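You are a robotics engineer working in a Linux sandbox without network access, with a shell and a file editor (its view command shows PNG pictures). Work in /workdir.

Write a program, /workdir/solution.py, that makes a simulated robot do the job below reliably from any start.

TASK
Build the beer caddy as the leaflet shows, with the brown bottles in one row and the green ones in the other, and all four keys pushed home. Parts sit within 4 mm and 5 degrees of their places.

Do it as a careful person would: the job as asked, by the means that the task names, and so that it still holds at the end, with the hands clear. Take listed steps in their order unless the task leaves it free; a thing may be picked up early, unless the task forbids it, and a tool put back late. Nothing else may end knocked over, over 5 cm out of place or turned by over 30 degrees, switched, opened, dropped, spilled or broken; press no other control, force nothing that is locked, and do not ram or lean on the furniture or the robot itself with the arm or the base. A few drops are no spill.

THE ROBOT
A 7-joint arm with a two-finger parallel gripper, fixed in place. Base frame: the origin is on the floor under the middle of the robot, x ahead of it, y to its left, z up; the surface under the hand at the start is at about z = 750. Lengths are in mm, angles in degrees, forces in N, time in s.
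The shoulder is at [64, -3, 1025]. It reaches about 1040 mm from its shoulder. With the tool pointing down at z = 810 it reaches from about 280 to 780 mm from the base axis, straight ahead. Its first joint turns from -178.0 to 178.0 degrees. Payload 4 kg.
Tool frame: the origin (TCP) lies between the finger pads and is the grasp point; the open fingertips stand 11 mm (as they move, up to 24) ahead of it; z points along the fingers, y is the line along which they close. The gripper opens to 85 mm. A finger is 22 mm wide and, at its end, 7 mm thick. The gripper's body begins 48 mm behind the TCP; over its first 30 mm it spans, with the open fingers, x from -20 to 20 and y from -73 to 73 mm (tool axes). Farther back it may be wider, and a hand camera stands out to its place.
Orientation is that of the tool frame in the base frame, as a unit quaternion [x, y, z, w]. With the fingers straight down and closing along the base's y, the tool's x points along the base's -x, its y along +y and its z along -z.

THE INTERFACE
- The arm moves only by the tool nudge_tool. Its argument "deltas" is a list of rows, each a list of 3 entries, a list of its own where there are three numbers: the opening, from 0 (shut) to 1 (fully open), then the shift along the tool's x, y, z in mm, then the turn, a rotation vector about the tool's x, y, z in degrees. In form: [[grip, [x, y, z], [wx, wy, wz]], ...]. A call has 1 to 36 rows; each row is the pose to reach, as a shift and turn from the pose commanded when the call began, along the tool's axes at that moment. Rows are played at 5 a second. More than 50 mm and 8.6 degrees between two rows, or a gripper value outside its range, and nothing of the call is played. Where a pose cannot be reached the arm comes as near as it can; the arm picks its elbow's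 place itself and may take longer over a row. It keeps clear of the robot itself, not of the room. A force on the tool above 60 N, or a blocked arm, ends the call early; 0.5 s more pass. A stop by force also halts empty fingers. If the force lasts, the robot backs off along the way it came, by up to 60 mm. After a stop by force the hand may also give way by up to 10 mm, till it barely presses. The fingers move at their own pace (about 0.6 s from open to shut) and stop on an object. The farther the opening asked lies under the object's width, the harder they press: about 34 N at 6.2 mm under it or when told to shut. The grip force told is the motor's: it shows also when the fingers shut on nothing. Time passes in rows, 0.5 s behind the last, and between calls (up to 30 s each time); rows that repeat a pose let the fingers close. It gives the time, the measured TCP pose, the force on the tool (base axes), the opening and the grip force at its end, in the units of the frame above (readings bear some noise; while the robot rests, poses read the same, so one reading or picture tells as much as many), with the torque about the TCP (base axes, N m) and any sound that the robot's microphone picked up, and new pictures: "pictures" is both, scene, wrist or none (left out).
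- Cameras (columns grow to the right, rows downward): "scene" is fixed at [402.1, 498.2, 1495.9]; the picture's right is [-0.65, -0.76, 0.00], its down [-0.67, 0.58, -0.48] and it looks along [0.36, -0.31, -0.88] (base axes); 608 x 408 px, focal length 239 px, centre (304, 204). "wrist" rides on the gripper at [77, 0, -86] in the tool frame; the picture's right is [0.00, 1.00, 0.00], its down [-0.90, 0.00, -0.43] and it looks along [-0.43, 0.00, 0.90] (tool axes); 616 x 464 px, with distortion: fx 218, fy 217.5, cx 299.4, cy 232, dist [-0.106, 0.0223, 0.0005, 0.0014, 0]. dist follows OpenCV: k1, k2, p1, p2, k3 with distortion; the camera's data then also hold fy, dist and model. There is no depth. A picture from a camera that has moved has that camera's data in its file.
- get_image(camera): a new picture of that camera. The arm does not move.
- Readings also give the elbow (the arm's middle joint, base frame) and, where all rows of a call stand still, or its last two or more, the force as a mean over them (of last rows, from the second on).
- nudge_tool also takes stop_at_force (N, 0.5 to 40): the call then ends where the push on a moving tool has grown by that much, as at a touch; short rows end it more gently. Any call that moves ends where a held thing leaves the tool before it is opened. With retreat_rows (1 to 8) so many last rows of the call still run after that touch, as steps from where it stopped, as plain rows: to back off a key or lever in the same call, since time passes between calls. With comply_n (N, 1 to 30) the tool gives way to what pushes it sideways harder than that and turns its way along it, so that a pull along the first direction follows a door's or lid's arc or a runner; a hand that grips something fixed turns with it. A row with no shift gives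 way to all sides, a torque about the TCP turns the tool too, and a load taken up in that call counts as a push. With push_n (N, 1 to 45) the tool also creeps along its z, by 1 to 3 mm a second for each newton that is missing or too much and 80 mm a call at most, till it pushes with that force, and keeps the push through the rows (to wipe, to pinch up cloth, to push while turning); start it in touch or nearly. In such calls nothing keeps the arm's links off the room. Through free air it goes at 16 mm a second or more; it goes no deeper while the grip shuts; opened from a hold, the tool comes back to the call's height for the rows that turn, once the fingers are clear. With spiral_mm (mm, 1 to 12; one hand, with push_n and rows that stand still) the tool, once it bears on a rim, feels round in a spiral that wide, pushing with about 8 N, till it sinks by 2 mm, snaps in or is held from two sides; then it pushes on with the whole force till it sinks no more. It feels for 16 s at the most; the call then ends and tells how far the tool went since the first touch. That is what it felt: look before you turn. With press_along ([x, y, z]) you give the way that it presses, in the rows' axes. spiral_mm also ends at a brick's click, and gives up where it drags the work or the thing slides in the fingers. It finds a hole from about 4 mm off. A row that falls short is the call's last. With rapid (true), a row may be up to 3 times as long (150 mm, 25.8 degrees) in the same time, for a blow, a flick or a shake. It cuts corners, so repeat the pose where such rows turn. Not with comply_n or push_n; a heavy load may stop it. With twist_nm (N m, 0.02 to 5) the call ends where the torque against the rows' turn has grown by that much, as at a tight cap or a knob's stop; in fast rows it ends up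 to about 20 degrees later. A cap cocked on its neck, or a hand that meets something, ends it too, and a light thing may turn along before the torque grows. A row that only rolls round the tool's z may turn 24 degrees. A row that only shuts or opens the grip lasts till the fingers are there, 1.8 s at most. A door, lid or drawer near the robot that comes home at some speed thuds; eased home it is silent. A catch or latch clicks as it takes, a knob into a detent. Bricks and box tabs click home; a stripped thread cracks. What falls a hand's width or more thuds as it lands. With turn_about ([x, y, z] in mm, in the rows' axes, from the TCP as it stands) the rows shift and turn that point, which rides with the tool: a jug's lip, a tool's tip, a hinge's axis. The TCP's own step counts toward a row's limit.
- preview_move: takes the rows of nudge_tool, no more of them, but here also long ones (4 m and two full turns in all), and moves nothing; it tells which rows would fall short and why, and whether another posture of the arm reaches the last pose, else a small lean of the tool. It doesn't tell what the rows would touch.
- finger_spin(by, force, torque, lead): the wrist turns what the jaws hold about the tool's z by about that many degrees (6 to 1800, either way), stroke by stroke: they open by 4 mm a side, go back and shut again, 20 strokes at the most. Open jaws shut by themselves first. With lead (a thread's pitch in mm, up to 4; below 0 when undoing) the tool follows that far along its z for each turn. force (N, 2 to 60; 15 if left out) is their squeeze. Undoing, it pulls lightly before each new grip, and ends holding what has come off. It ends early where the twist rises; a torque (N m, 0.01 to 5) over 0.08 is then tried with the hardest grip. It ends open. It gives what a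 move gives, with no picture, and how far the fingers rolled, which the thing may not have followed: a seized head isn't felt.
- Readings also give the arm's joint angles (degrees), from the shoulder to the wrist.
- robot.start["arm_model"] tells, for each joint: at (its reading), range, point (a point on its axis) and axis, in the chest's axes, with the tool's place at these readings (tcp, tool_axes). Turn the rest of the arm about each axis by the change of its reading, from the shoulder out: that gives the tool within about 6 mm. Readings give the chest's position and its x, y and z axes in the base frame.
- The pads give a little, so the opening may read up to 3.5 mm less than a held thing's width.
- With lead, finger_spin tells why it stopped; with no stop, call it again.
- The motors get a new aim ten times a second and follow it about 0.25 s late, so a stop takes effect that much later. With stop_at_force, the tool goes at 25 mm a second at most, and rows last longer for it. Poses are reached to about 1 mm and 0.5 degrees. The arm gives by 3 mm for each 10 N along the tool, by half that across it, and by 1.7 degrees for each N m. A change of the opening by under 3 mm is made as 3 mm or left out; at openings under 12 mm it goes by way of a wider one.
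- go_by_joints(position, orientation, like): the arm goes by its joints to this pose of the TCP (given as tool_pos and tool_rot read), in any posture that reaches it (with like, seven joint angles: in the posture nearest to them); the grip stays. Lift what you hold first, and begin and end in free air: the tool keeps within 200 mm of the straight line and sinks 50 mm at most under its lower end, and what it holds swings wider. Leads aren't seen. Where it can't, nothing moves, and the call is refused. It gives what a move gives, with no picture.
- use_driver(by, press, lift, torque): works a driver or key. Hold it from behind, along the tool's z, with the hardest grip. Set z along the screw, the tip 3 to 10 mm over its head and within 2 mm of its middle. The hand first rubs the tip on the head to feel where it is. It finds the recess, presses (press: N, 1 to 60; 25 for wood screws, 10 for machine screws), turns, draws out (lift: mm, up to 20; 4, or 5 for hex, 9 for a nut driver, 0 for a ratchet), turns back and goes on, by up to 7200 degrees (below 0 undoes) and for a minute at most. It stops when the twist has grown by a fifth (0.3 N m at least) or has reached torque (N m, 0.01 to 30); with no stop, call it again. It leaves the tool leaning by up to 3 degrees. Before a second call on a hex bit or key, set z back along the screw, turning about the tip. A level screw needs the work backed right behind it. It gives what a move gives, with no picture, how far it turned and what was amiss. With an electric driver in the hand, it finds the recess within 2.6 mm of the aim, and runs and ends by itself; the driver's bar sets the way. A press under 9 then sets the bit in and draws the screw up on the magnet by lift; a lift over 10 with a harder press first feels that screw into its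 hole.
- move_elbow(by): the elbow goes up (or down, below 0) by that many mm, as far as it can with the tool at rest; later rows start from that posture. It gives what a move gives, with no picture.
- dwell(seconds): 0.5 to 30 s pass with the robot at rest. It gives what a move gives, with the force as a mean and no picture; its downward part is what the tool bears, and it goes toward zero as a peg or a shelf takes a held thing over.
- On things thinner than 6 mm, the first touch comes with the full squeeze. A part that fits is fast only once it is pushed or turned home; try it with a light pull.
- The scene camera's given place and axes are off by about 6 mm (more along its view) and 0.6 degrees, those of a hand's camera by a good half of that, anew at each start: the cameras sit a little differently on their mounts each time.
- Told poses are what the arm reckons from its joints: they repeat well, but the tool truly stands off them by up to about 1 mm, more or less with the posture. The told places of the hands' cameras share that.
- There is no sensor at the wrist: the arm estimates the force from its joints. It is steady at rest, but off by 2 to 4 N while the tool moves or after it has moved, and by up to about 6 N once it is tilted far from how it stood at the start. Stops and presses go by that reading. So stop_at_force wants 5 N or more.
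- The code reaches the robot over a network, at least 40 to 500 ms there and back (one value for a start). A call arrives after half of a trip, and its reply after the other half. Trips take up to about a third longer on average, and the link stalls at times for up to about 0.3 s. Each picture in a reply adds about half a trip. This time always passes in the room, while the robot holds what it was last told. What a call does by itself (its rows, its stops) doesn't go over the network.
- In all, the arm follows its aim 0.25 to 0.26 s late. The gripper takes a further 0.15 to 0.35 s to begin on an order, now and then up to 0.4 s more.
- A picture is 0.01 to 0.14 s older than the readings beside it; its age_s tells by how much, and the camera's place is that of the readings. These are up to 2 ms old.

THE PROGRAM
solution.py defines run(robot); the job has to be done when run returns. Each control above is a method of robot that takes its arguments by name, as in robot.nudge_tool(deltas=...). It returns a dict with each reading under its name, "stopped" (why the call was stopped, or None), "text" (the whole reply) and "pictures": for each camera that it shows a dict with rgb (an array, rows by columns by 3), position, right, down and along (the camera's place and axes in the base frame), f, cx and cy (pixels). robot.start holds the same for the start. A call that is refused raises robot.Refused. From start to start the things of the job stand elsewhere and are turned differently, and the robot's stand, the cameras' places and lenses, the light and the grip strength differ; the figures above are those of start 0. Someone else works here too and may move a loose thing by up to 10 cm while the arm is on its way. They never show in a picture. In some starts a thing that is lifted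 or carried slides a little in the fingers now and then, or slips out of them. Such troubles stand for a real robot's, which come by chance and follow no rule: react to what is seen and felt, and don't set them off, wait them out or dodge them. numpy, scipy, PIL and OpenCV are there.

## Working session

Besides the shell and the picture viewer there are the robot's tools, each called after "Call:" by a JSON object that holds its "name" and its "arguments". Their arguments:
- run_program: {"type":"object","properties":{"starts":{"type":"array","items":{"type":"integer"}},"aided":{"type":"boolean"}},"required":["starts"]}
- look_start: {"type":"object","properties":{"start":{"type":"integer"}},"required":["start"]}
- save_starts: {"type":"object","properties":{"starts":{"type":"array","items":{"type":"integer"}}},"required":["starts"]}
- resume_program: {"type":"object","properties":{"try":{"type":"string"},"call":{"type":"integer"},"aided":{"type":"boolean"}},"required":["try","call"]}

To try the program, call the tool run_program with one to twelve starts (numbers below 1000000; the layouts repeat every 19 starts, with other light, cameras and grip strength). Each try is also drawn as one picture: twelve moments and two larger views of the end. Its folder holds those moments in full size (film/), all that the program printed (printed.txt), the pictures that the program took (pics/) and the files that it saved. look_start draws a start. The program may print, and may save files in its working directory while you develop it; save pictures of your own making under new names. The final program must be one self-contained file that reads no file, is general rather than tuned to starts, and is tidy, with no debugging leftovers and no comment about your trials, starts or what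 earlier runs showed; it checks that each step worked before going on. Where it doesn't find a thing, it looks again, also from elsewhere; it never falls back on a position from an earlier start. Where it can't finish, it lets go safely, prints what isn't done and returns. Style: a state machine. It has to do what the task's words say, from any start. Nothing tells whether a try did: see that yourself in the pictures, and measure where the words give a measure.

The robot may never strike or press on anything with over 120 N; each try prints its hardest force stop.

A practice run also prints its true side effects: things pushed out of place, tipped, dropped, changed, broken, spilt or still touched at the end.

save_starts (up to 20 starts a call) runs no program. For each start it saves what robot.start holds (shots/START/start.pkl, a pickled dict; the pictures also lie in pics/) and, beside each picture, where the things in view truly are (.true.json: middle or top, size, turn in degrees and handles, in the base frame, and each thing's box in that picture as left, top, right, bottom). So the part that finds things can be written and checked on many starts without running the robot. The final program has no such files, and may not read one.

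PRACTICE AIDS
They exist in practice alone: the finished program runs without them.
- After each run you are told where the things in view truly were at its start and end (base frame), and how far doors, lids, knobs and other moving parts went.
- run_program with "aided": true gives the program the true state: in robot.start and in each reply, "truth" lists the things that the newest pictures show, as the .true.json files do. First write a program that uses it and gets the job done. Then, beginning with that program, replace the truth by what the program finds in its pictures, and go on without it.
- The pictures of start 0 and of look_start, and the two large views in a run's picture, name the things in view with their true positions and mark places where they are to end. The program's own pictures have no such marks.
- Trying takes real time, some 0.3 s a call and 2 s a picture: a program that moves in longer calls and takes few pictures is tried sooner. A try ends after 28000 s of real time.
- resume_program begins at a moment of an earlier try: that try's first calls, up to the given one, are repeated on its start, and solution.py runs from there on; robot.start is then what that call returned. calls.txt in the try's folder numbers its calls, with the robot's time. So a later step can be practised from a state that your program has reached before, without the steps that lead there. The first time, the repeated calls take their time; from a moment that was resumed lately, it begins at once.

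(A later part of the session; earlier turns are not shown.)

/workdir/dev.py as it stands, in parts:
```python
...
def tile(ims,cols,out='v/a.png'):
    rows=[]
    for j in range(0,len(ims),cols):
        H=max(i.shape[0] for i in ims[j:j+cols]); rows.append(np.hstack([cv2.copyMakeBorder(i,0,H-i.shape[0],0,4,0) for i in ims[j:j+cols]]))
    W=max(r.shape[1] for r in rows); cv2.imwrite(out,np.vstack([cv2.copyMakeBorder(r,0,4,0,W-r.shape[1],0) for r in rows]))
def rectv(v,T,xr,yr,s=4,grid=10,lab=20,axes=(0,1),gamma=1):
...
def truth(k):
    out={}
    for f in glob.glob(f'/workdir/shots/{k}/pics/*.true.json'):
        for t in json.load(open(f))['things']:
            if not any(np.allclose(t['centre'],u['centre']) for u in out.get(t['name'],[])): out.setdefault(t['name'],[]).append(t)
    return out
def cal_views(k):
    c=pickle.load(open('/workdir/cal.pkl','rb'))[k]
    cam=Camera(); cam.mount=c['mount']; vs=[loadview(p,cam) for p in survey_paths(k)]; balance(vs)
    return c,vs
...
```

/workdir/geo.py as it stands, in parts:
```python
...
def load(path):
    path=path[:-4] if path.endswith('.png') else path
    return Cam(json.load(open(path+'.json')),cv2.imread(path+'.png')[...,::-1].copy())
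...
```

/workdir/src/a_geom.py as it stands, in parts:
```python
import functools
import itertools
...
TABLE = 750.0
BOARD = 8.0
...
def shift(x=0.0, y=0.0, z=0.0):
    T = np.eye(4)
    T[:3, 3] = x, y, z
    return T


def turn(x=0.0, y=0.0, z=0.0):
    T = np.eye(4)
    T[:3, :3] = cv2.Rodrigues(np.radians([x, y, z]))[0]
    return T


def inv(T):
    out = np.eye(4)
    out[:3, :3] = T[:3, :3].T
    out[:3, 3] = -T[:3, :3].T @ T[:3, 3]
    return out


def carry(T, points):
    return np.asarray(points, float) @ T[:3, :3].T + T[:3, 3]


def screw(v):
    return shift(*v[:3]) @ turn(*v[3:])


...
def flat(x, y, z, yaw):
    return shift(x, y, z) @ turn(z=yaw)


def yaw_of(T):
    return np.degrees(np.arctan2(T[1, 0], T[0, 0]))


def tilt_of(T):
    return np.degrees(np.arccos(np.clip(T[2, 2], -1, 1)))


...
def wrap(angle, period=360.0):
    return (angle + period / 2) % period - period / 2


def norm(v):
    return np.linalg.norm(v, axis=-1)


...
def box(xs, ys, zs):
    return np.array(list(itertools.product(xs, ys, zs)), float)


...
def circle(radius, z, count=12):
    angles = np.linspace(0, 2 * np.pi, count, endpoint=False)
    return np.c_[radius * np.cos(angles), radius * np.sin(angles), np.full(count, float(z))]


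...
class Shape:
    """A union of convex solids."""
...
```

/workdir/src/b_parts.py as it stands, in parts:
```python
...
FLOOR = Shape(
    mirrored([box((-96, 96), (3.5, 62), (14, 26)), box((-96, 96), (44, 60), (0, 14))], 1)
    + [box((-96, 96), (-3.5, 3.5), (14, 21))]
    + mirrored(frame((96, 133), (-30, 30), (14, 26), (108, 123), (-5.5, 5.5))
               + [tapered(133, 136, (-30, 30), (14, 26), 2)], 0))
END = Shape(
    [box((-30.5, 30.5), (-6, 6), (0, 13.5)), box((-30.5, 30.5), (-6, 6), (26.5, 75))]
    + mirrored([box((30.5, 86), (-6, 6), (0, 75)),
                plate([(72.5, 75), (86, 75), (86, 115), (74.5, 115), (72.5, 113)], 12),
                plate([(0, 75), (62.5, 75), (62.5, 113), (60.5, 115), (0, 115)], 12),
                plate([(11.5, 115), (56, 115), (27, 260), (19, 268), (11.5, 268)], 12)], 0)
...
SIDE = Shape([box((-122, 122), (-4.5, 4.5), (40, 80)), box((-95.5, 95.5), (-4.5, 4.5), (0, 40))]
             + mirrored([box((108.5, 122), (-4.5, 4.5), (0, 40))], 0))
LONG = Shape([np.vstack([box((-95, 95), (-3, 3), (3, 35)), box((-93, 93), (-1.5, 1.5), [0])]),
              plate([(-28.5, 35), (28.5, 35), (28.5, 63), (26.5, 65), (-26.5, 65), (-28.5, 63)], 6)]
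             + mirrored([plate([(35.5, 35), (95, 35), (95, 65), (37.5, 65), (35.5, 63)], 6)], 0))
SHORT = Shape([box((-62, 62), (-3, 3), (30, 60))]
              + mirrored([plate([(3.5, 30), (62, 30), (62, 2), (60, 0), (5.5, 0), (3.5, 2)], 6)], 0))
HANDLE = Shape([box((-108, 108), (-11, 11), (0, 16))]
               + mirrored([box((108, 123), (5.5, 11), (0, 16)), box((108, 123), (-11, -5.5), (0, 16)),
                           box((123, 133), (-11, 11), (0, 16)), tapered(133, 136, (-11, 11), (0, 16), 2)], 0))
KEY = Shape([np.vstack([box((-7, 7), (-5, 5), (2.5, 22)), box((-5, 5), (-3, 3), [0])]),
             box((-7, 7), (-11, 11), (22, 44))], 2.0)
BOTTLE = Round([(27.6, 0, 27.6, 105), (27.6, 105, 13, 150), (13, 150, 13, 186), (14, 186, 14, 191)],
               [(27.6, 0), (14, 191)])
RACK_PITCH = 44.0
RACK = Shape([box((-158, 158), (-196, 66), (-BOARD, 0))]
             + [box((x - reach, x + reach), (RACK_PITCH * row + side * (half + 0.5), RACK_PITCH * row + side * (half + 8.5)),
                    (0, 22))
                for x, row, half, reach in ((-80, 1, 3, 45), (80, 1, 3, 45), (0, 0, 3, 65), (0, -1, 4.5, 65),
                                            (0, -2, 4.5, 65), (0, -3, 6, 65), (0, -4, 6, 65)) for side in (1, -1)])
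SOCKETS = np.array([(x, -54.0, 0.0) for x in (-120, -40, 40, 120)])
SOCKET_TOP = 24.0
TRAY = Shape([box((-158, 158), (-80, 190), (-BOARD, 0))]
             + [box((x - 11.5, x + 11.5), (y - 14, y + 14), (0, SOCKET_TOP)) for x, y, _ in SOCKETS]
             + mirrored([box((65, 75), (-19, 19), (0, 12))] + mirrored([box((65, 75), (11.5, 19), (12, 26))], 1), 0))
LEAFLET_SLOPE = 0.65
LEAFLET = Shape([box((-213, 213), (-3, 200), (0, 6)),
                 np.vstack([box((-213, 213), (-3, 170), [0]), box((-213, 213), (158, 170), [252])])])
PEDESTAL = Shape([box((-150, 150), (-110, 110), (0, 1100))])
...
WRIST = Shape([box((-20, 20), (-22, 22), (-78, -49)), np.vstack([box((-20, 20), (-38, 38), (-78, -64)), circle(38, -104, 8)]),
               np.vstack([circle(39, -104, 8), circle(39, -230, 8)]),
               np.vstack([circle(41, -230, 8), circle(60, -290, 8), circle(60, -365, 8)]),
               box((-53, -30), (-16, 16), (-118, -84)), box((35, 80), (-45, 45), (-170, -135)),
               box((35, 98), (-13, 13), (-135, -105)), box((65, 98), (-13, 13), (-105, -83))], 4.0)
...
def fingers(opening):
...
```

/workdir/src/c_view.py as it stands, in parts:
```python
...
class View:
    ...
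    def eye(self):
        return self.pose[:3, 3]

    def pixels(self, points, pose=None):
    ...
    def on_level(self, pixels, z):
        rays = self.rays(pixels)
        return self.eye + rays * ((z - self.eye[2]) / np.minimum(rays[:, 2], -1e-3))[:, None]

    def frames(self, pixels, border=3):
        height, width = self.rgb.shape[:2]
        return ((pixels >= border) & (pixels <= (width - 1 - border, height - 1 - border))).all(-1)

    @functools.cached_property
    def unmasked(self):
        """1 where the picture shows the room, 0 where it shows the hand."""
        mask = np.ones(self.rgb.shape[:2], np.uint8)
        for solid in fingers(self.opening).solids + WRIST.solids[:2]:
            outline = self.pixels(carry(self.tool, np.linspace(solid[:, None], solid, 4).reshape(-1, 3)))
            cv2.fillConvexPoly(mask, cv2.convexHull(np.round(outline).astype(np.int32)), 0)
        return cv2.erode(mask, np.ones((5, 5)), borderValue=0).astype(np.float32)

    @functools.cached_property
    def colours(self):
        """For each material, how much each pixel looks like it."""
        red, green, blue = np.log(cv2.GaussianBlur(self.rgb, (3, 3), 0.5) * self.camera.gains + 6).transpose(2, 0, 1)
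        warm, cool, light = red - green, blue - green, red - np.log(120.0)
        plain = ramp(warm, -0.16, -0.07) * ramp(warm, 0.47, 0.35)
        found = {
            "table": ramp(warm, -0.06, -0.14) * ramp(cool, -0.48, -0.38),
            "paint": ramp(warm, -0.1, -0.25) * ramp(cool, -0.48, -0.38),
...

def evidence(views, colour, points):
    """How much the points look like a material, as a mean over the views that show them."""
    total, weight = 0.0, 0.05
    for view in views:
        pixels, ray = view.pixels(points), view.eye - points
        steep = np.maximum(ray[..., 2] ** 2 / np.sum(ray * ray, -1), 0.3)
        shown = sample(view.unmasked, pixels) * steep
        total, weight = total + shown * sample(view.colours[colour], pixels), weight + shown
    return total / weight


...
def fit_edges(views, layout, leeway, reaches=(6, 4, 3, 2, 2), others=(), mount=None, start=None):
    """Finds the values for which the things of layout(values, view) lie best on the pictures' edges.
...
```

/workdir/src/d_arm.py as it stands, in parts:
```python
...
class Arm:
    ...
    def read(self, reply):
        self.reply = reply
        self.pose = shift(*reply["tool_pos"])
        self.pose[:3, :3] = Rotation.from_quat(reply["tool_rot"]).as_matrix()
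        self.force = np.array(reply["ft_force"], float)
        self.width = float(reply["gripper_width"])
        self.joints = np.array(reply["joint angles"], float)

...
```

View /workdir/v/a.png

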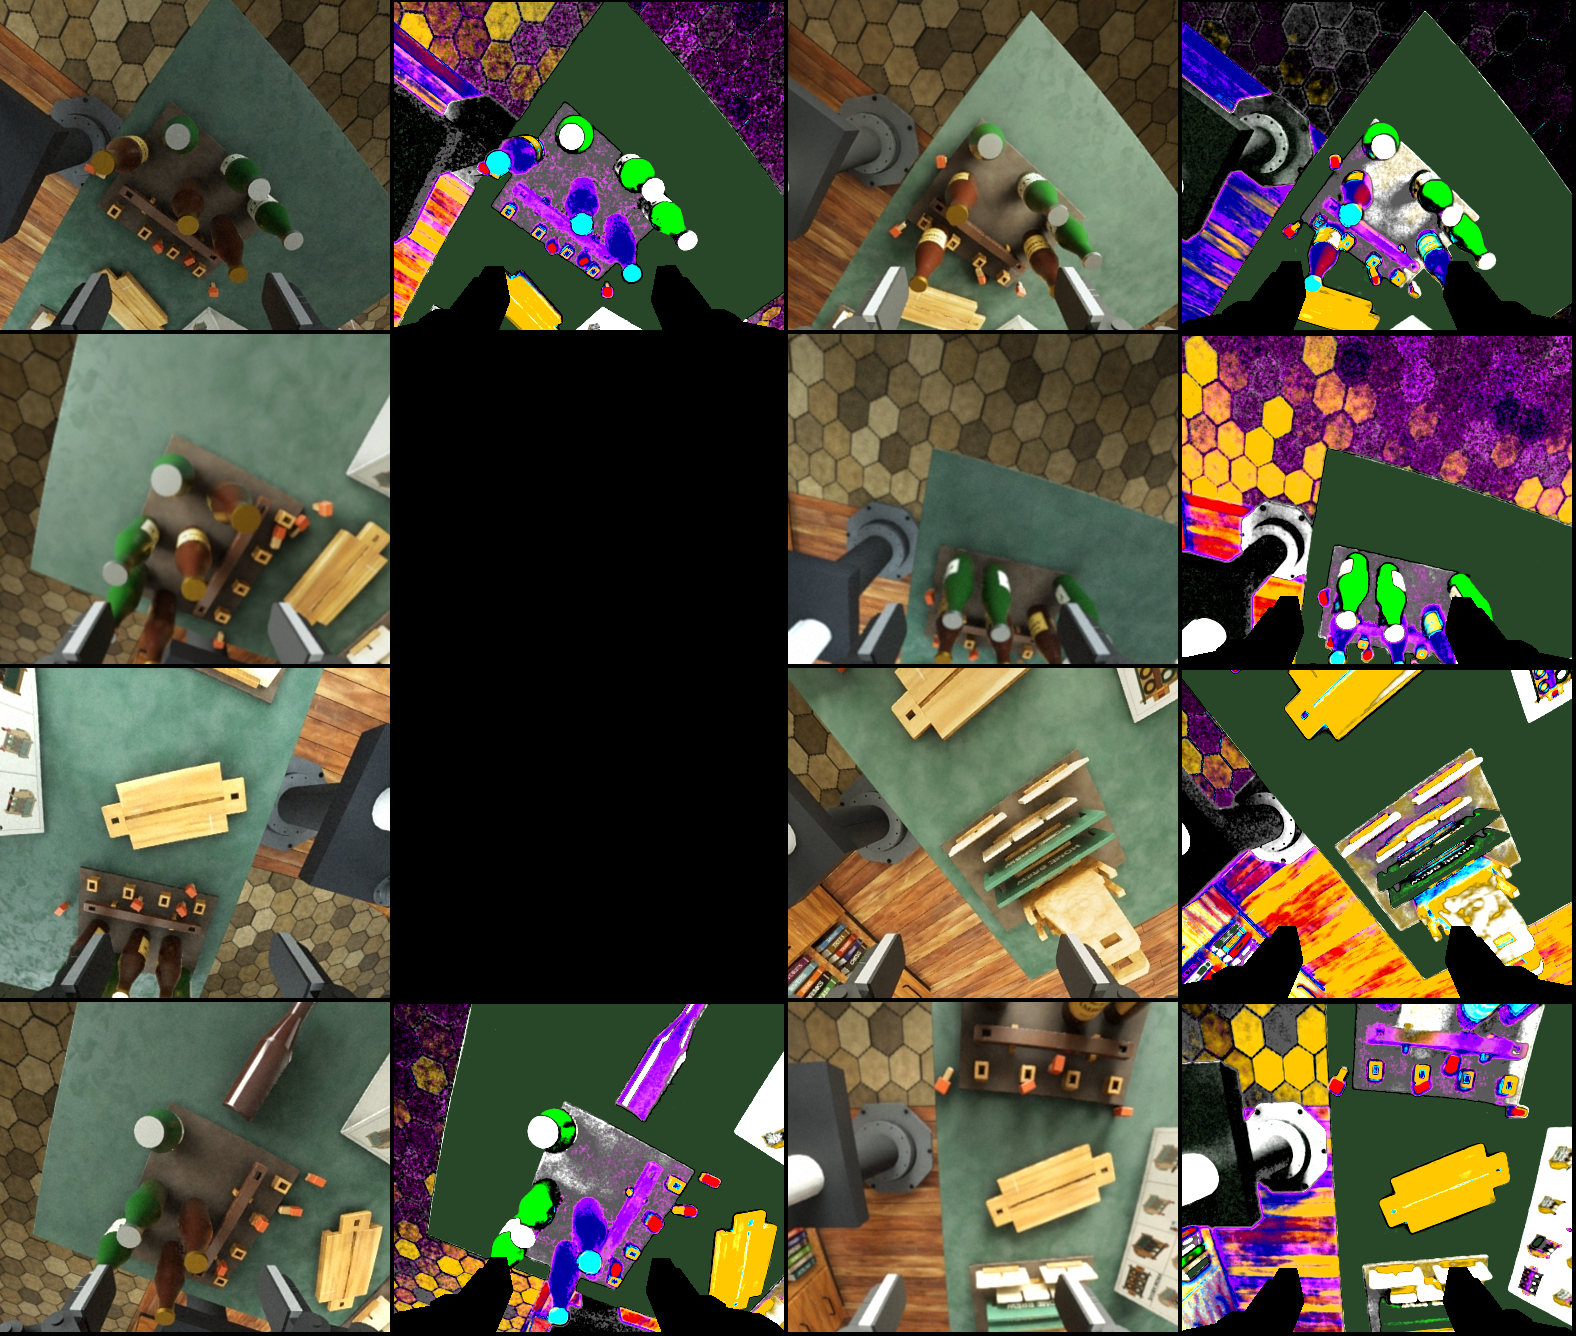

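```bash
cd /workdir && python3 - <<'E'
s=open('/workdir/src/c_view.py').read()
s=s.replace('''            outline = self.pixels(carry(self.tool, np.linspace(solid[:, None], solid, 4).reshape(-1, 3)))
''','''            points = carry(self.tool, np.linspace(solid[:, None], solid, 7).reshape(-1, 3))
            outline = self.pixels(points[(points - self.eye) @ self.pose[:3, 2] > 10])
''')
open('/workdir/src/c_view.py','w').write(s)
E
cat > src/c2_things.py <<'E'
E
rm src/c2_things.py; mv src/d_arm.py src/f_arm.py
cat > src/d_kinds.py <<'E'


# ---------------------------------------------------------------- kinds of parts, and the world

class Kind:
    """A sort of part: its shape, points (colour, points) by which it is known, and the turns that leave it the same."""

    def __init__(self, name, shape, marks, spins=(0, 180)):
        self.name, self.shape, self.marks = name, shape, marks
        self.symmetries = [turn(z=spin) for spin in spins]
        self.grasps = []


def bottle_kind(name, glass, cap):
    body = np.vstack([circle(r, z, 6) for r, z in ((23, 8), (23, 55), (23, 100), (14, 130), (9, 160), (9, 178))])
    return Kind(name, BOTTLE, [(glass, body), (cap, circle(10, 190, 8))], range(0, 360, 15))


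floor_kind = Kind("floor", FLOOR, [("wood", np.vstack([box((-90, -30, 30, 90), (-56, -20, 20, 56), [25]),
                                                       box((-130, 130), (-24, 24), [25])]))])
end_kind = Kind("end", END, [("bright", np.vstack([box((-78, -45, 45, 78), [0], (40, 68)), box((-45, 45), [0], [130]),
                                                   box((-28, 0, 28), [0], (170, 215)), box((-18, 18), [0], [258])]))])
side_kind = Kind("side", SIDE, [("paint", box((-116, -88, 88, 116), [0], (46, 60, 76)))])
long_kind = Kind("long divider", LONG, [("bright", box((-90, -65, -45, -20, 20, 45, 65, 90), [0], (40, 61)))])
short_kind = Kind("short divider", SHORT, [("bright", box((-57, -35, -12, 12, 35, 57), [0], (36, 56)))])
handle_kind = Kind("handle", HANDLE, [("walnut", box((-130, -95, -55, -20, 20, 55, 95, 130), (-7, 7), [13]))])
key_kind = Kind("key", KEY, [("orange", box((-6, 6), (-10, 0, 10), (23, 33, 43))),
                             ("key", box((-4, 4), (-3, 3), (3, 9, 15)))])
brown_kind = bottle_kind("brown bottle", "amber", "gold")
green_kind = bottle_kind("green bottle", "pale ale", "white")
BOTTLES = (brown_kind, green_kind)

RACK_SLOTS = ([(short_kind, shift(x, RACK_PITCH)) for x in (-80, 80)]
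              + [(kind, shift(y=-RACK_PITCH * row))
                 for row, kind in enumerate((long_kind, side_kind, side_kind, end_kind, end_kind))])
HANDLE_REST = shift(z=12)


class Thing:
    """A part and where it is; once built in, `seat` is its pose on the caddy's floor."""

    def __init__(self, kind, pose):
        self.kind, self.shape, self.pose, self.seat = kind, kind.shape, pose, None

    @property
    def middle(self):
        return carry(self.pose, self.shape.centre)


class World:
    def __init__(self):
        self.rack = self.tray = self.leaflet = self.floor = self.bare_table = None
        self.things = []

    def fixtures(self):
        found = [(RACK, self.rack), (TRAY, self.tray), (LEAFLET, self.leaflet), (PEDESTAL, np.eye(4))]
        return [(shape, T) for shape, T in found if T is not None]

    def bodies(self, without=()):
        return self.fixtures() + [(t.shape, t.pose) for t in self.things if t not in without]

    def loose(self, kind=None):
        return [t for t in self.things if t.seat is None and kind in (None, t.kind)]

    def built(self, kind=None):
        return [t for t in self.things if t.seat is not None and kind in (None, t.kind)]

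    def set_caddy(self, pose):
        for thing in self.built():
            thing.pose = pose @ thing.seat

    def ground(self, point):
        """The height of the table or board under a point."""
        for shape, T in ((RACK, self.rack), (TRAY, self.tray)):
            if T is not None:
                local = carry(inv(T), point)[:2]
                if np.all((local > shape.low[:2]) & (local < shape.high[:2])):
                    return TABLE + BOARD
        return TABLE
E
cat > src/e_find.py <<'E'


# ---------------------------------------------------------------- finding things

class Chart:
    """Level maps of the table's surroundings, as a set of views shows them."""

    def __init__(self, views, low=(190, -750), high=(1050, 750), cell=3.0):
        self.views, self.low, self.cell = views, np.array(low, float), cell
        self.grid = np.stack(np.meshgrid(np.arange(low[0], high[0], cell), np.arange(low[1], high[1], cell)), -1)
        self.maps = {}

    def level(self, colour, z):
        if (colour, z) not in self.maps:
            points = np.dstack([self.grid, np.full(self.grid.shape[:2], z)])
            self.maps[colour, z] = evidence(self.views, colour, points).astype(np.float32)
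        return self.maps[colour, z]

    def match(self, pattern, yaw=0.0):
        """The pattern's score at each cell. A pattern lists (colour, height, weight, points in x and y)."""
        score = 0.0
        for colour, z, weight, points in pattern:
            cells = np.round(points[:, :2] @ turn(z=yaw)[:2, :2].T / self.cell).astype(int)
            half = np.abs(cells).max()
            kernel = np.zeros((2 * half + 1, 2 * half + 1), np.float32)
            np.add.at(kernel, (cells[:, 1] + half, cells[:, 0] + half), weight / len(cells))
            score = score + cv2.filter2D(self.level(colour, z), -1, kernel, borderType=cv2.BORDER_CONSTANT)
        return score

    def peaks(self, pattern, yaws=(0.0,), count=1, apart=40.0):
        """The best places of a pattern: (score, x, y, yaw)."""
        scores = np.array([self.match(pattern, yaw) for yaw in yaws])
        best, found = scores.max(0), []
        for _ in range(count):
            row, column = np.unravel_index(best.argmax(), best.shape)
            found.append((best[row, column], *self.grid[row, column], yaws[scores[:, row, column].argmax()]))
            best[norm(self.grid - self.grid[row, column]) < apart] = -9
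        return found


def outline_pattern(colour, placed, z, base, rim=12.0):
    """The cut through some shapes at a height has the colour, and a rim round it hasn't."""
    points = box(np.arange(-200, 201, 3), np.arange(-200, 201, 3), [z])
    distance = np.min([shape.distance(carry(inv(T), points)) for shape, T in placed], 0)
    return [(colour, base + z, 1.0, points[distance < 0.1]),
            (colour, base + z, -1.0, points[(distance > 3) & (distance < 3 + rim)])]


def likeness(views, kind, poses):
    """For each pose of a part, how well its marks show their colours (0 to 1)."""
    poses = np.asarray(poses).reshape(-1, 4, 4)
    total = 0.0
    for colour, points in kind.marks:
        placed = np.einsum("nij,kj->nki", poses[:, :3, :3], points) + poses[:, None, :3, 3]
        total = total + evidence(views, colour, placed).mean(1) * len(points)
    return total / sum(len(points) for _, points in kind.marks)


def poses_from(values):
    poses = np.tile(np.eye(4), (len(values), 1, 1))
    poses[:, :3, :3], poses[:, :3, 3] = Rotation.from_rotvec(values[:, 3:], degrees=True).as_matrix(), values[:, :3]
    return poses


def settle(views, kind, pose, leeway, pivot=None, tries=250):
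    """Varies a pose about a point, along and about the base axes, till the part's colours agree best."""
    pivot = shift(*carry(pose, kind.shape.centre if pivot is None else pivot))
    chance = np.random.default_rng(0)
    mean, spread = np.zeros(6), np.array(leeway, float)
    for _ in range(5):
        values = mean + spread * chance.standard_normal((tries, 6))
        best = values[np.argsort(-likeness(views, kind, pivot @ poses_from(values) @ inv(pivot) @ pose))[:tries // 12]]
        mean, spread = best.mean(0), np.minimum(1.2 * best.std(0), spread)
    pose = pivot @ screw(mean) @ inv(pivot) @ pose
    return likeness(views, kind, pose)[0], pose


def fit_pose(views, placed, pose, leeway, others=(), reaches=(5, 3, 2, 2)):
    """Fits a rigid group of shapes by its edges, shifting and turning it along and about the base axes."""
    pivot = shift(*carry(pose @ placed[0][1], placed[0][0].centre))
    free = np.flatnonzero(leeway)

    def moved(values):
        full = np.zeros(6)
        full[free] = values
        return pivot @ screw(full) @ inv(pivot) @ pose

    fit = fit_edges(views, lambda values, _: [(shape, moved(values) @ T) for shape, T in placed],
                    np.array(leeway, float)[free], reaches, others)
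    fit.pose = moved(fit.values)
    return fit


def level_leeway(mm, degrees):
    return mm, mm, 0, 0, 0, degrees


def alone(shape):
    return [(shape, np.eye(4))]


def find_floor(chart, others=()):
    score, x, y, yaw = chart.peaks(outline_pattern("wood", alone(FLOOR), 25, TABLE), np.arange(0, 180, 4))[0]
    fit = fit_pose(chart.views, alone(FLOOR), flat(x, y, TABLE, yaw), level_leeway(5, 4), others, (7, 5, 3, 2))
    return fit.pose if score > 0.45 and fit.share > 0.3 else None


def find_rack(chart):
    panels = [(kind.shape, T) for kind, T in RACK_SLOTS]
    pale = [(kind.shape, T) for kind, T in RACK_SLOTS if kind is not side_kind]
    base = TABLE + BOARD
    pattern = outline_pattern("bright", pale[:3], 50, base, 20) + outline_pattern("bright", pale[3:], 200, base, 30)
    pattern.append(("table", base, -1.0, box((-150, -135, 135, 150), np.arange(-190, 20, 10), [0])))
    pattern.append(("table", base, 1.0, box((-175, 175), np.arange(-190, 60, 10), [0])))
    score, x, y, yaw = chart.peaks(pattern, np.arange(-45, 46, 3))[0]
    fit = fit_pose(chart.views, panels + alone(RACK), flat(x, y, base, yaw), level_leeway(5, 3), (), (6, 4, 3, 2))
    return fit.pose if score > 1.0 and fit.share > 0.35 else None


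def find_tray(chart):
    base = TABLE + BOARD
    xs, ys = np.arange(-150, 151, 10), np.arange(-70, 181, 10)
    pattern = outline_pattern("wood", alone(Shape(TRAY.solids[1:5])), 23, base) + [
        ("table", base, -1.0, np.vstack([box(xs, (-72, 182), [0]), box((-150, 150), ys, [0])])),
        ("table", base, 1.0, np.vstack([box(xs, (-90, 200), [0]), box((-168, 168), ys, [0])]))]
    score, x, y, yaw = chart.peaks(pattern, np.arange(-45, 46, 3))[0]
    fit = fit_pose(chart.views, alone(TRAY), flat(x, y, base, yaw), level_leeway(4, 3), (), (4, 3, 2, 2))
    return fit.pose if score > 0.6 else None


def find_leaflet(chart):
    def band(z, xs):
        return box(xs, [LEAFLET_SLOPE * z], [0])

    wide = np.arange(-200, 201, 10)
    pattern = [("white", TABLE + 12, 1.0, band(12, wide)), ("white", TABLE, -1.0, box(wide, (-8, -16), [0])),
               ("white", TABLE + 220, 0.5, band(220, wide)), ("white", TABLE + 120, 1.0, band(120, (-202, -190, 190, 202))),
               ("white", TABLE + 120, -1.0, band(120, (-230, -220, 220, 230)))]
    score, x, y, yaw = chart.peaks(pattern, np.arange(-140, -39, 2))[0]
    return flat(x, y, TABLE, yaw) if score > 1.0 else None


def lying(kind, centre, yaw, roll=0.0):
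    """A bottle or key on its side, with its head or neck along yaw."""
    return shift(*centre) @ turn(z=yaw) @ turn(y=90) @ turn(z=roll) @ shift(*-kind.shape.centre)


def refit_bottle(views, kind, pose, others=()):
    if tilt_of(pose) < 45:
        return fit_pose(views, alone(BOTTLE), pose, (4, 4, 0, 0, 0, 0), others, (4, 3, 2, 2))
    return fit_pose(views, alone(BOTTLE), pose, (5, 5, 4, 4, 4, 4), others, (6, 4, 3, 2))


def find_bottles(chart, world, kind, count):
    """Poses of up to `count` loose bottles of a kind, standing or lying."""
    (glass, _), (cap, _) = kind.marks
    views, offers = chart.views, []
    standing = [(cap, TABLE + 195, 1.0, circle(7, 0)), (cap, TABLE + 195, -0.7, circle(24, 0)),
                (glass, TABLE + 150, 0.5, circle(6, 0)), (glass, TABLE + 70, 0.5, circle(15, 0))]
    for _, x, y, _ in chart.peaks(standing, count=6):
        score, pose = settle(views, kind, shift(x, y, world.ground((x, y, 0))), (4, 4, 0, 0, 0, 0), tries=60)
        offers.append((score + 0.15 * (evidence(views, cap, carry(pose, circle(7, 190))).mean() - 0.5), pose))
    flat_pattern = outline_pattern(glass, [(BOTTLE, lying(kind, (0, 0, 0), 0))], 0, TABLE + 30)
    for fit, x, y, yaw in chart.peaks(flat_pattern, np.arange(0, 360, 10), 3):
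        if fit > 0.3:
            pose = lying(kind, (x, y, world.ground((x, y, 0)) + 27.6), yaw)
            score, pose = settle(views, kind, pose, (5, 5, 4, 5, 5, 5))
            offers.append((score + 0.3 * (fit - 0.7), pose))
    found, axis = [], box([0], [0], np.arange(20, 181, 10))
    taken = [(t.shape, t.pose) for t in world.built()]
    for score, pose in sorted(offers, key=lambda offer: -offer[0]):
        free = all(shape.distance(carry(inv(T) @ pose, axis)).min() > 4 for shape, T in taken + found)
        if score > 0.42 and free and len(found) < count:
            found.append((BOTTLE, refit_bottle(views, kind, pose, found).pose))
    return [pose for _, pose in found]


KEY_HEAD = np.array([0.0, 0.0, 33.0])


def fit_key(views, world, head):
    """Tries the ways a key can rest near a point, and returns the best (score, pose, leeway for refitting it)."""
    ground, offers = world.ground(head), []
    level = level_leeway(2.5, 12)
    rests = [(np.eye(4), ground + 33, 180), (turn(y=90), ground + 7, 360), (turn(x=90), ground + 11, 360),
             (turn(x=180), ground + 11, 180)]
    if ground > TABLE and norm(carry(world.tray, SOCKETS)[:, :2] - head[:2]).min() < 9:
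        rests = [(np.eye(4), ground + SOCKET_TOP + 11, 180)]
    for rest, z, period in rests:
        tried = [flat(head[0] + dx, head[1] + dy, z, yaw) @ rest @ shift(*-KEY_HEAD)
                 for yaw in range(0, period, 15) for dx in (-3, 0, 3) for dy in (-3, 0, 3)]
        score, pose = settle(views, key_kind, tried[likeness(views, key_kind, tried).argmax()], level, KEY_HEAD, 120)
        offers.append((score - 0.2 * (rest[2, 2] < -0.5), pose, level_leeway(1.5, 6)))
    tried = poses_from(np.c_[np.tile(head, (1500, 1)), Rotation.random(1500, 1).as_rotvec(degrees=True)]) @ shift(*-KEY_HEAD)
    starts = [tried[i] for i in np.argsort(-likeness(views, key_kind, tried))[:3]]
    for start in starts + [pose for _, pose, _ in offers]:
        score, pose = settle(views, key_kind, start, (2, 2, 3, 12, 12, 12), KEY_HEAD)
        lowest = carry(pose, KEY.corners)[:, 2].min()
        offers.append((score - 0.05 - 0.01 * max(0, TABLE - lowest) - 0.2 * (pose[2, 2] < -0.7), pose, (1.5, 1.5, 1.5, 6, 6, 6)))
    return max(offers, key=lambda offer: offer[0])


def find_keys(chart, world, count):
    """Poses of up to `count` loose keys."""
    heights, offers = TABLE + np.arange(7, 50, 6), []
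    for z in heights:
        pattern = [("orange", z, 1.0, circle(4, 0, 6)), ("orange", z, -0.8, circle(21, 0, 16))]
        offers += [(score, np.array([x, y, z])) for score, x, y, _ in chart.peaks(pattern, count=8, apart=18)]
    found, tried = [], [carry(t.pose, KEY_HEAD) for t in world.built(key_kind)]
    for score, head in sorted(offers, key=lambda offer: -offer[0]):
        if score > 0.2 and all(norm((head - other) * (1, 1, 0.4)) > 17 for other in tried) and len(found) < count + 2:
            tried.append(head)
            found.append((score, *fit_key(chart.views, world, head)[:2]))
    return [pose for score, fit, pose in sorted(found, key=lambda f: -f[0] - f[1])[:count] if fit > 0.3]
E
cat > t11.py <<'E'
exec(open('dev.py').read())
import time
def d(T,U,per=360): 
    return 'NONE' if T is None else '%.1f/%.1f'%(norm(T[:2,3]-U[:2,3]),abs(wrap(yaw_of(T)-yaw_of(U),per)))
_pk=Chart.peaks; last=[0]
def pk(self,*a,**k):
    r=_pk(self,*a,**k); last[0]=r[0][0]; return r
Chart.peaks=pk
W={}
for k in map(int,sys.argv[1:]) if len(sys.argv)>1 else range(19):
    c,vs=cal_views(k); t=truth(k); t0=time.time(); ch=Chart(vs); w=World()
    F=find_floor(ch); s=['%.2f'%last[0]]; w.rack=find_rack(ch); s+=['%.2f'%last[0]]; w.tray=find_tray(ch); s+=['%.2f'%last[0]]; w.leaflet=find_leaflet(ch); s+=['%.2f'%last[0]]; t1=time.time()
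    print(k,d(F,c['F'],180),d(w.rack,c['R']),d(w.tray,c['H']),*s,'leaf',None if w.leaflet is None else (w.leaflet[:2,3],round(yaw_of(w.leaflet))),end=' ')
    B=find_bottles(ch,w,brown_kind,3); G=find_bottles(ch,w,green_kind,3); t2=time.time(); K=find_keys(ch,w,4); t3=time.time()
    print('%.0f %.0f %.0f s'%(t1-t0,t2-t1,t3-t2))
    print('   B',*['%.1f'%min([norm(carry(T,BOTTLE.centre)-b['centre']) for T in B]+[99]) for b in t['amber ale bottle']],'G',*['%d,%d,%d'%tuple(carry(T,BOTTLE.centre)) for T in G],end=' K ')
    for q in t['wedge key']:
        T=min(K,key=lambda T:norm(carry(T,KEY.centre)-q['centre'])); print('%.1f t%d/%d'%(norm(carry(T,KEY.centre)-q['centre']),tilt_of(T),q['tilt']),'y%d'%abs(wrap(yaw_of(T)-q['yaw'],180)) if q['tilt']==0 else '',end='| ')
    print(); W[k]=dict(F=F,rack=w.rack,tray=w.tray,leaflet=w.leaflet,B=B,G=G,K=K)
if len(W)==19: pickle.dump(W,open('worlds.pkl','wb'))
E
python3 t11.py
```

```text
0 0.0/0.0 0.1/0.0 0.7/0.0 0.90 1.68 1.37 2.04 leaf (array([787.,  27.]), -84) 6 2 3 s
   B 1.2 0.9 0.8 G 666,534,853 575,539,853 399,542,853 K 0.6 t0/0 y0| 11.1 t5/0 y13| 8.0 t5/0 y3| 182.5 t0/0 y79| 
1 0.0/0.0 0.0/0.0 0.2/0.0 0.89 1.90 1.15 2.14 leaf (array([733.,  12.]), -94) 6 2 3 s
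   B 1.2 1.1 0.7 G 400,433,853 817,101,845 531,446,853 K 153.5 t12/0 y10| 11.6 t14/0 y89| 4.4 t90/90 | 8.3 t12/0 y0| 
2 0.0/0.0 0.1/0.0 0.2/0.2 0.93 1.59 1.22 2.17 leaf (array([ 730., -102.]), -88) 6 2 3 s
   B 1.3 1.8 99.0 G 394,398,853 593,395,853 478,378,853 K 0.6 t90/90 | 9.9 t15/0 y3| 2.8 t0/0 y2| 4.3 t0/0 y88| 
3 0.0/0.0 0.0/0.0 0.1/0.2 0.86 1.63 1.31 2.08 leaf (array([832.,  54.]), -96) 6 2 3 s
   B 0.7 0.7 0.6 G 732,431,853 453,433,853 613,427,853 K 1.3 t0/0 y0| 4.1 t90/90 | 1.1 t101/90 | 2.9 t15/0 y4| 
4 0.0/0.0 0.1/0.0 0.3/0.1 0.93 1.27 1.03 1.94 leaf (array([ 697., -210.]), -94) 6 2 3 s
   B 1.7 0.7 1.0 G 571,317,853 368,339,853 472,339,853 K 7.4 t15/0 y2| 17.2 t13/0 y2| 8.6 t9/0 y3| 3.5 t0/0 y8| 
5 0.0/0.0 0.1/0.0 0.4/0.1 0.92 1.46 1.26 2.17 leaf (array([ 718., -129.]), -88) 7 2 3 s
   B 1.4 1.0 1.2 G 491,395,853 374,377,853 584,377,853 K 17.1 t6/0 y2| 2.1 t0/0 y3| 8.1 t90/90 | 2.1 t0/0 y8| 
6 0.0/0.0 0.3/0.0 0.2/0.0 0.88 1.52 1.21 1.99 leaf (array([ 718., -189.]), -92) 7 2 3 s
   B 0.8 0.7 0.8 G 374,327,853 490,348,853 620,348,853 K 7.0 t22/0 y4| 10.4 t12/0 y1| 8.8 t12/0 y0| 211.9 t12/0 y51| 
7 0.0/0.0 0.1/0.0 0.4/0.0 0.84 1.68 1.11 2.25 leaf (array([ 769., -123.]), -94) 7 2 3 s
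   B 1.3 1.5 99.0 G 401,385,853 530,378,853 505,-488,845 K 3.2 t0/0 y85| 4.0 t90/90 | 4.2 t90/92 | 106.7 t90/0 y45| 
8 0.0/0.0 0.1/0.0 0.4/0.0 0.88 1.64 1.22 2.12 leaf (array([ 736., -105.]), -84) 7 2 3 s
   B 1.3 1.4 95.5 G 376,376,853 470,389,853 803,88,845 K 15.6 t90/96 | 3.7 t90/90 | 4.6 t90/90 | 1.4 t0/0 y68| 
9 0.0/0.0 0.0/0.0 0.7/0.0 0.90 1.82 1.22 1.91 leaf (array([730.,  60.]), -92) 7 2 3 s
   B 1.0 0.8 0.6 G 603,462,853 480,470,853 412,473,853 K 2.2 t0/2 | 1.8 t0/0 y7| 85.9 t0/0 y16| 4.4 t0/0 y86| 
10 0.0/0.0 0.1/0.0 0.6/0.0 0.83 1.46 1.35 2.06 leaf (array([ 682., -162.]), -80) 7 3 3 s
   B 0.6 0.8 0.9 G 430,326,853 510,334,853 801,-335,845 K 0.6 t0/0 y0| 226.0 t0/0 y25| 0.7 t0/0 y1| 0.6 t0/0 y2| 
11 0.0/0.0 0.1/0.0 0.1/0.1 0.87 1.45 1.04 2.06 leaf (array([ 712., -132.]), -80) 7 2 3 s
   B 1.1 0.6 1.6 G 343,340,853 608,347,853 517,329,853 K 4.9 t90/90 | 1.2 t0/0 y1| 3.2 t0/0 y6| 239.0 t0/0 y60| 
12 0.0/0.0 0.0/0.0 0.2/0.0 0.85 1.50 1.30 2.18 leaf (array([784., -57.]), -92) 8 2 3 s
   B 0.9 0.5 0.9 G 388,389,853 507,387,853 629,372,853 K 0.8 t0/0 y0| 4.0 t90/90 | 0.7 t0/0 y0| 1.5 t0/0 y6| 
13 0.0/0.0 0.1/0.0 0.8/0.1 0.82 1.71 1.34 2.10 leaf (array([766.,  33.]), -92) 8 3 4 s
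   B 1.0 1.2 0.9 G 684,522,853 533,507,853 435,523,853 K 2.4 t0/2 | 10.1 t23/0 y85| 3.1 t108/105 | 1.9 t0/0 y42| 
14 0.0/0.0 0.0/0.0 0.3/0.1 0.95 1.74 1.18 2.09 leaf (array([778., -57.]), -80) 7 2 4 s
   B 0.6 1.0 0.9 G 666,423,853 424,426,853 529,427,853 K 3.9 t90/93 | 0.5 t0/0 y3| 1.6 t0/0 y4| 4.4 t90/90 | 
15 0.0/0.0 0.1/0.0 0.1/0.0 0.86 1.82 1.21 1.88 leaf (array([700.,  63.]), -88) 7 3 4 s
   B 0.8 1.2 2.1 G 576,479,853 511,-354,853 390,494,853 K 6.8 t90/90 | 4.2 t0/0 y79| 2.2 t0/0 y8| 219.2 t0/0 y53| 
16 0.0/0.0 0.1/0.0 0.2/0.0 0.85 1.59 1.23 2.27 leaf (array([ 826., -108.]), -88) 7 2 3 s
   B 0.9 1.4 69.5 G 444,376,853 721,378,853 681,-464,845 K 4.1 t90/90 | 8.6 t38/2 | 1.1 t0/0 y2| 8.5 t34/0 y41| 
17 0.0/0.0 0.2/0.0 0.5/0.1 0.79 1.39 1.28 2.26 leaf (array([775., -78.]), -96) 7 2 3 s
   B 1.2 1.4 1.2 G 666,345,853 426,333,853 501,327,853 K 1.2 t0/0 y0| 135.3 t0/0 y65| 0.6 t0/0 y0| 0.5 t0/0 y1| 
18 0.0/0.0 0.0/0.0 0.2/0.1 0.92 1.64 1.32 2.03 leaf (array([802.,  84.]), -92) 7 2 3 s
   B 0.8 0.7 0.8 G 456,475,853 666,480,853 574,470,853 K 4.1 t90/90 | 1.5 t90/90 | 1.6 t0/0 y1| 258.8 t90/0 y71| 
```

```bash
cd /workdir && python3 - <<'E'
s=open('/workdir/src/c_view.py').read()
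s=s.replace('''    @functools.cached_property
    def unmasked(self):
        """1 where the picture shows the room, 0 where it shows the hand."""
        mask = np.ones(self.rgb.shape[:2], np.uint8)
        for solid in fingers(self.opening).solids + WRIST.solids[:2]:
            points = carry(self.tool, np.linspace(solid[:, None], solid, 7).reshape(-1, 3))
            outline = self.pixels(points[(points - self.eye) @ self.pose[:3, 2] > 10])
            cv2.fillConvexPoly(mask, cv2.convexHull(np.round(outline).astype(np.int32)), 0)
        return cv2.erode(mask, np.ones((5, 5)), borderValue=0).astype(np.float32)
''','''    def around(self, solids):
        """A mask that is 0 on some convex solids, and 1 elsewhere."""
        mask = np.ones(self.rgb.shape[:2], np.uint8)
        for solid in solids:
            points = np.linspace(solid[:, None], solid, 7).reshape(-1, 3)
            points = points[(points - self.eye) @ self.pose[:3, 2] > 0.2 * norm(points - self.eye)]
            if len(points):
                cv2.fillConvexPoly(mask, cv2.convexHull(np.round(self.pixels(points)).astype(np.int32)), 0)
        return cv2.erode(mask, np.ones((4, 4)), borderValue=0).astype(np.float32)

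    @functools.cached_property
    def unmasked(self):
        return self.around([carry(self.tool, solid) for solid in fingers(self.opening).solids + WRIST.solids[:2]])

    def ignoring(self, bodies):
        """This view with the bodies masked, as the hand is."""
        view = copy.copy(self)
        view.colours = self.colours
        view.unmasked = self.unmasked * self.around([carry(T, solid) for shape, T in bodies for solid in shape.solids])
        return view
''')
s=s.replace("def evidence(views, colour, points):","def evidence(views, colour, points, doubt=0.05):").replace("total, weight = 0.0, 0.05","total, weight = 0.0, doubt")
open('/workdir/src/c_view.py','w').write(s)
s=open('/workdir/src/a_geom.py').read()
s=s.replace('import functools','import copy\nimport functools')
open('/workdir/src/a_geom.py','w').write(s)
s=open('/workdir/src/e_find.py').read()
s=s.replace("evidence(self.views, colour, points).astype","evidence(self.views, colour, points, 0.04 * len(self.views)).astype")
open('/workdir/src/e_find.py','w').write(s)
E
cat > t12.py <<'E'
exec(open('dev.py').read())
W=pickle.load(open('worlds.pkl','rb'))
rows=[]
for k,p,z in [(0,(717,402),783),(6,(662,175),783),(10,(257,244),783),(15,(644,219),783),(12,(417,114),757),(7,(450,156),949),(8,(585,290),949),(1,(639,430),949),(2,(762,296),778)]:
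    c,vs=cal_views(k); r=35 if z<800 and k!=2 else 110
    for v in vs:
        rows.append(cv2.resize(rectv(v,flat(*p,z,0),(-r,r),(-r,r),s=2,grid=0),(150,150)))
tile(rows,8)
E
python3 t12.py
```

```text
(no output)
```

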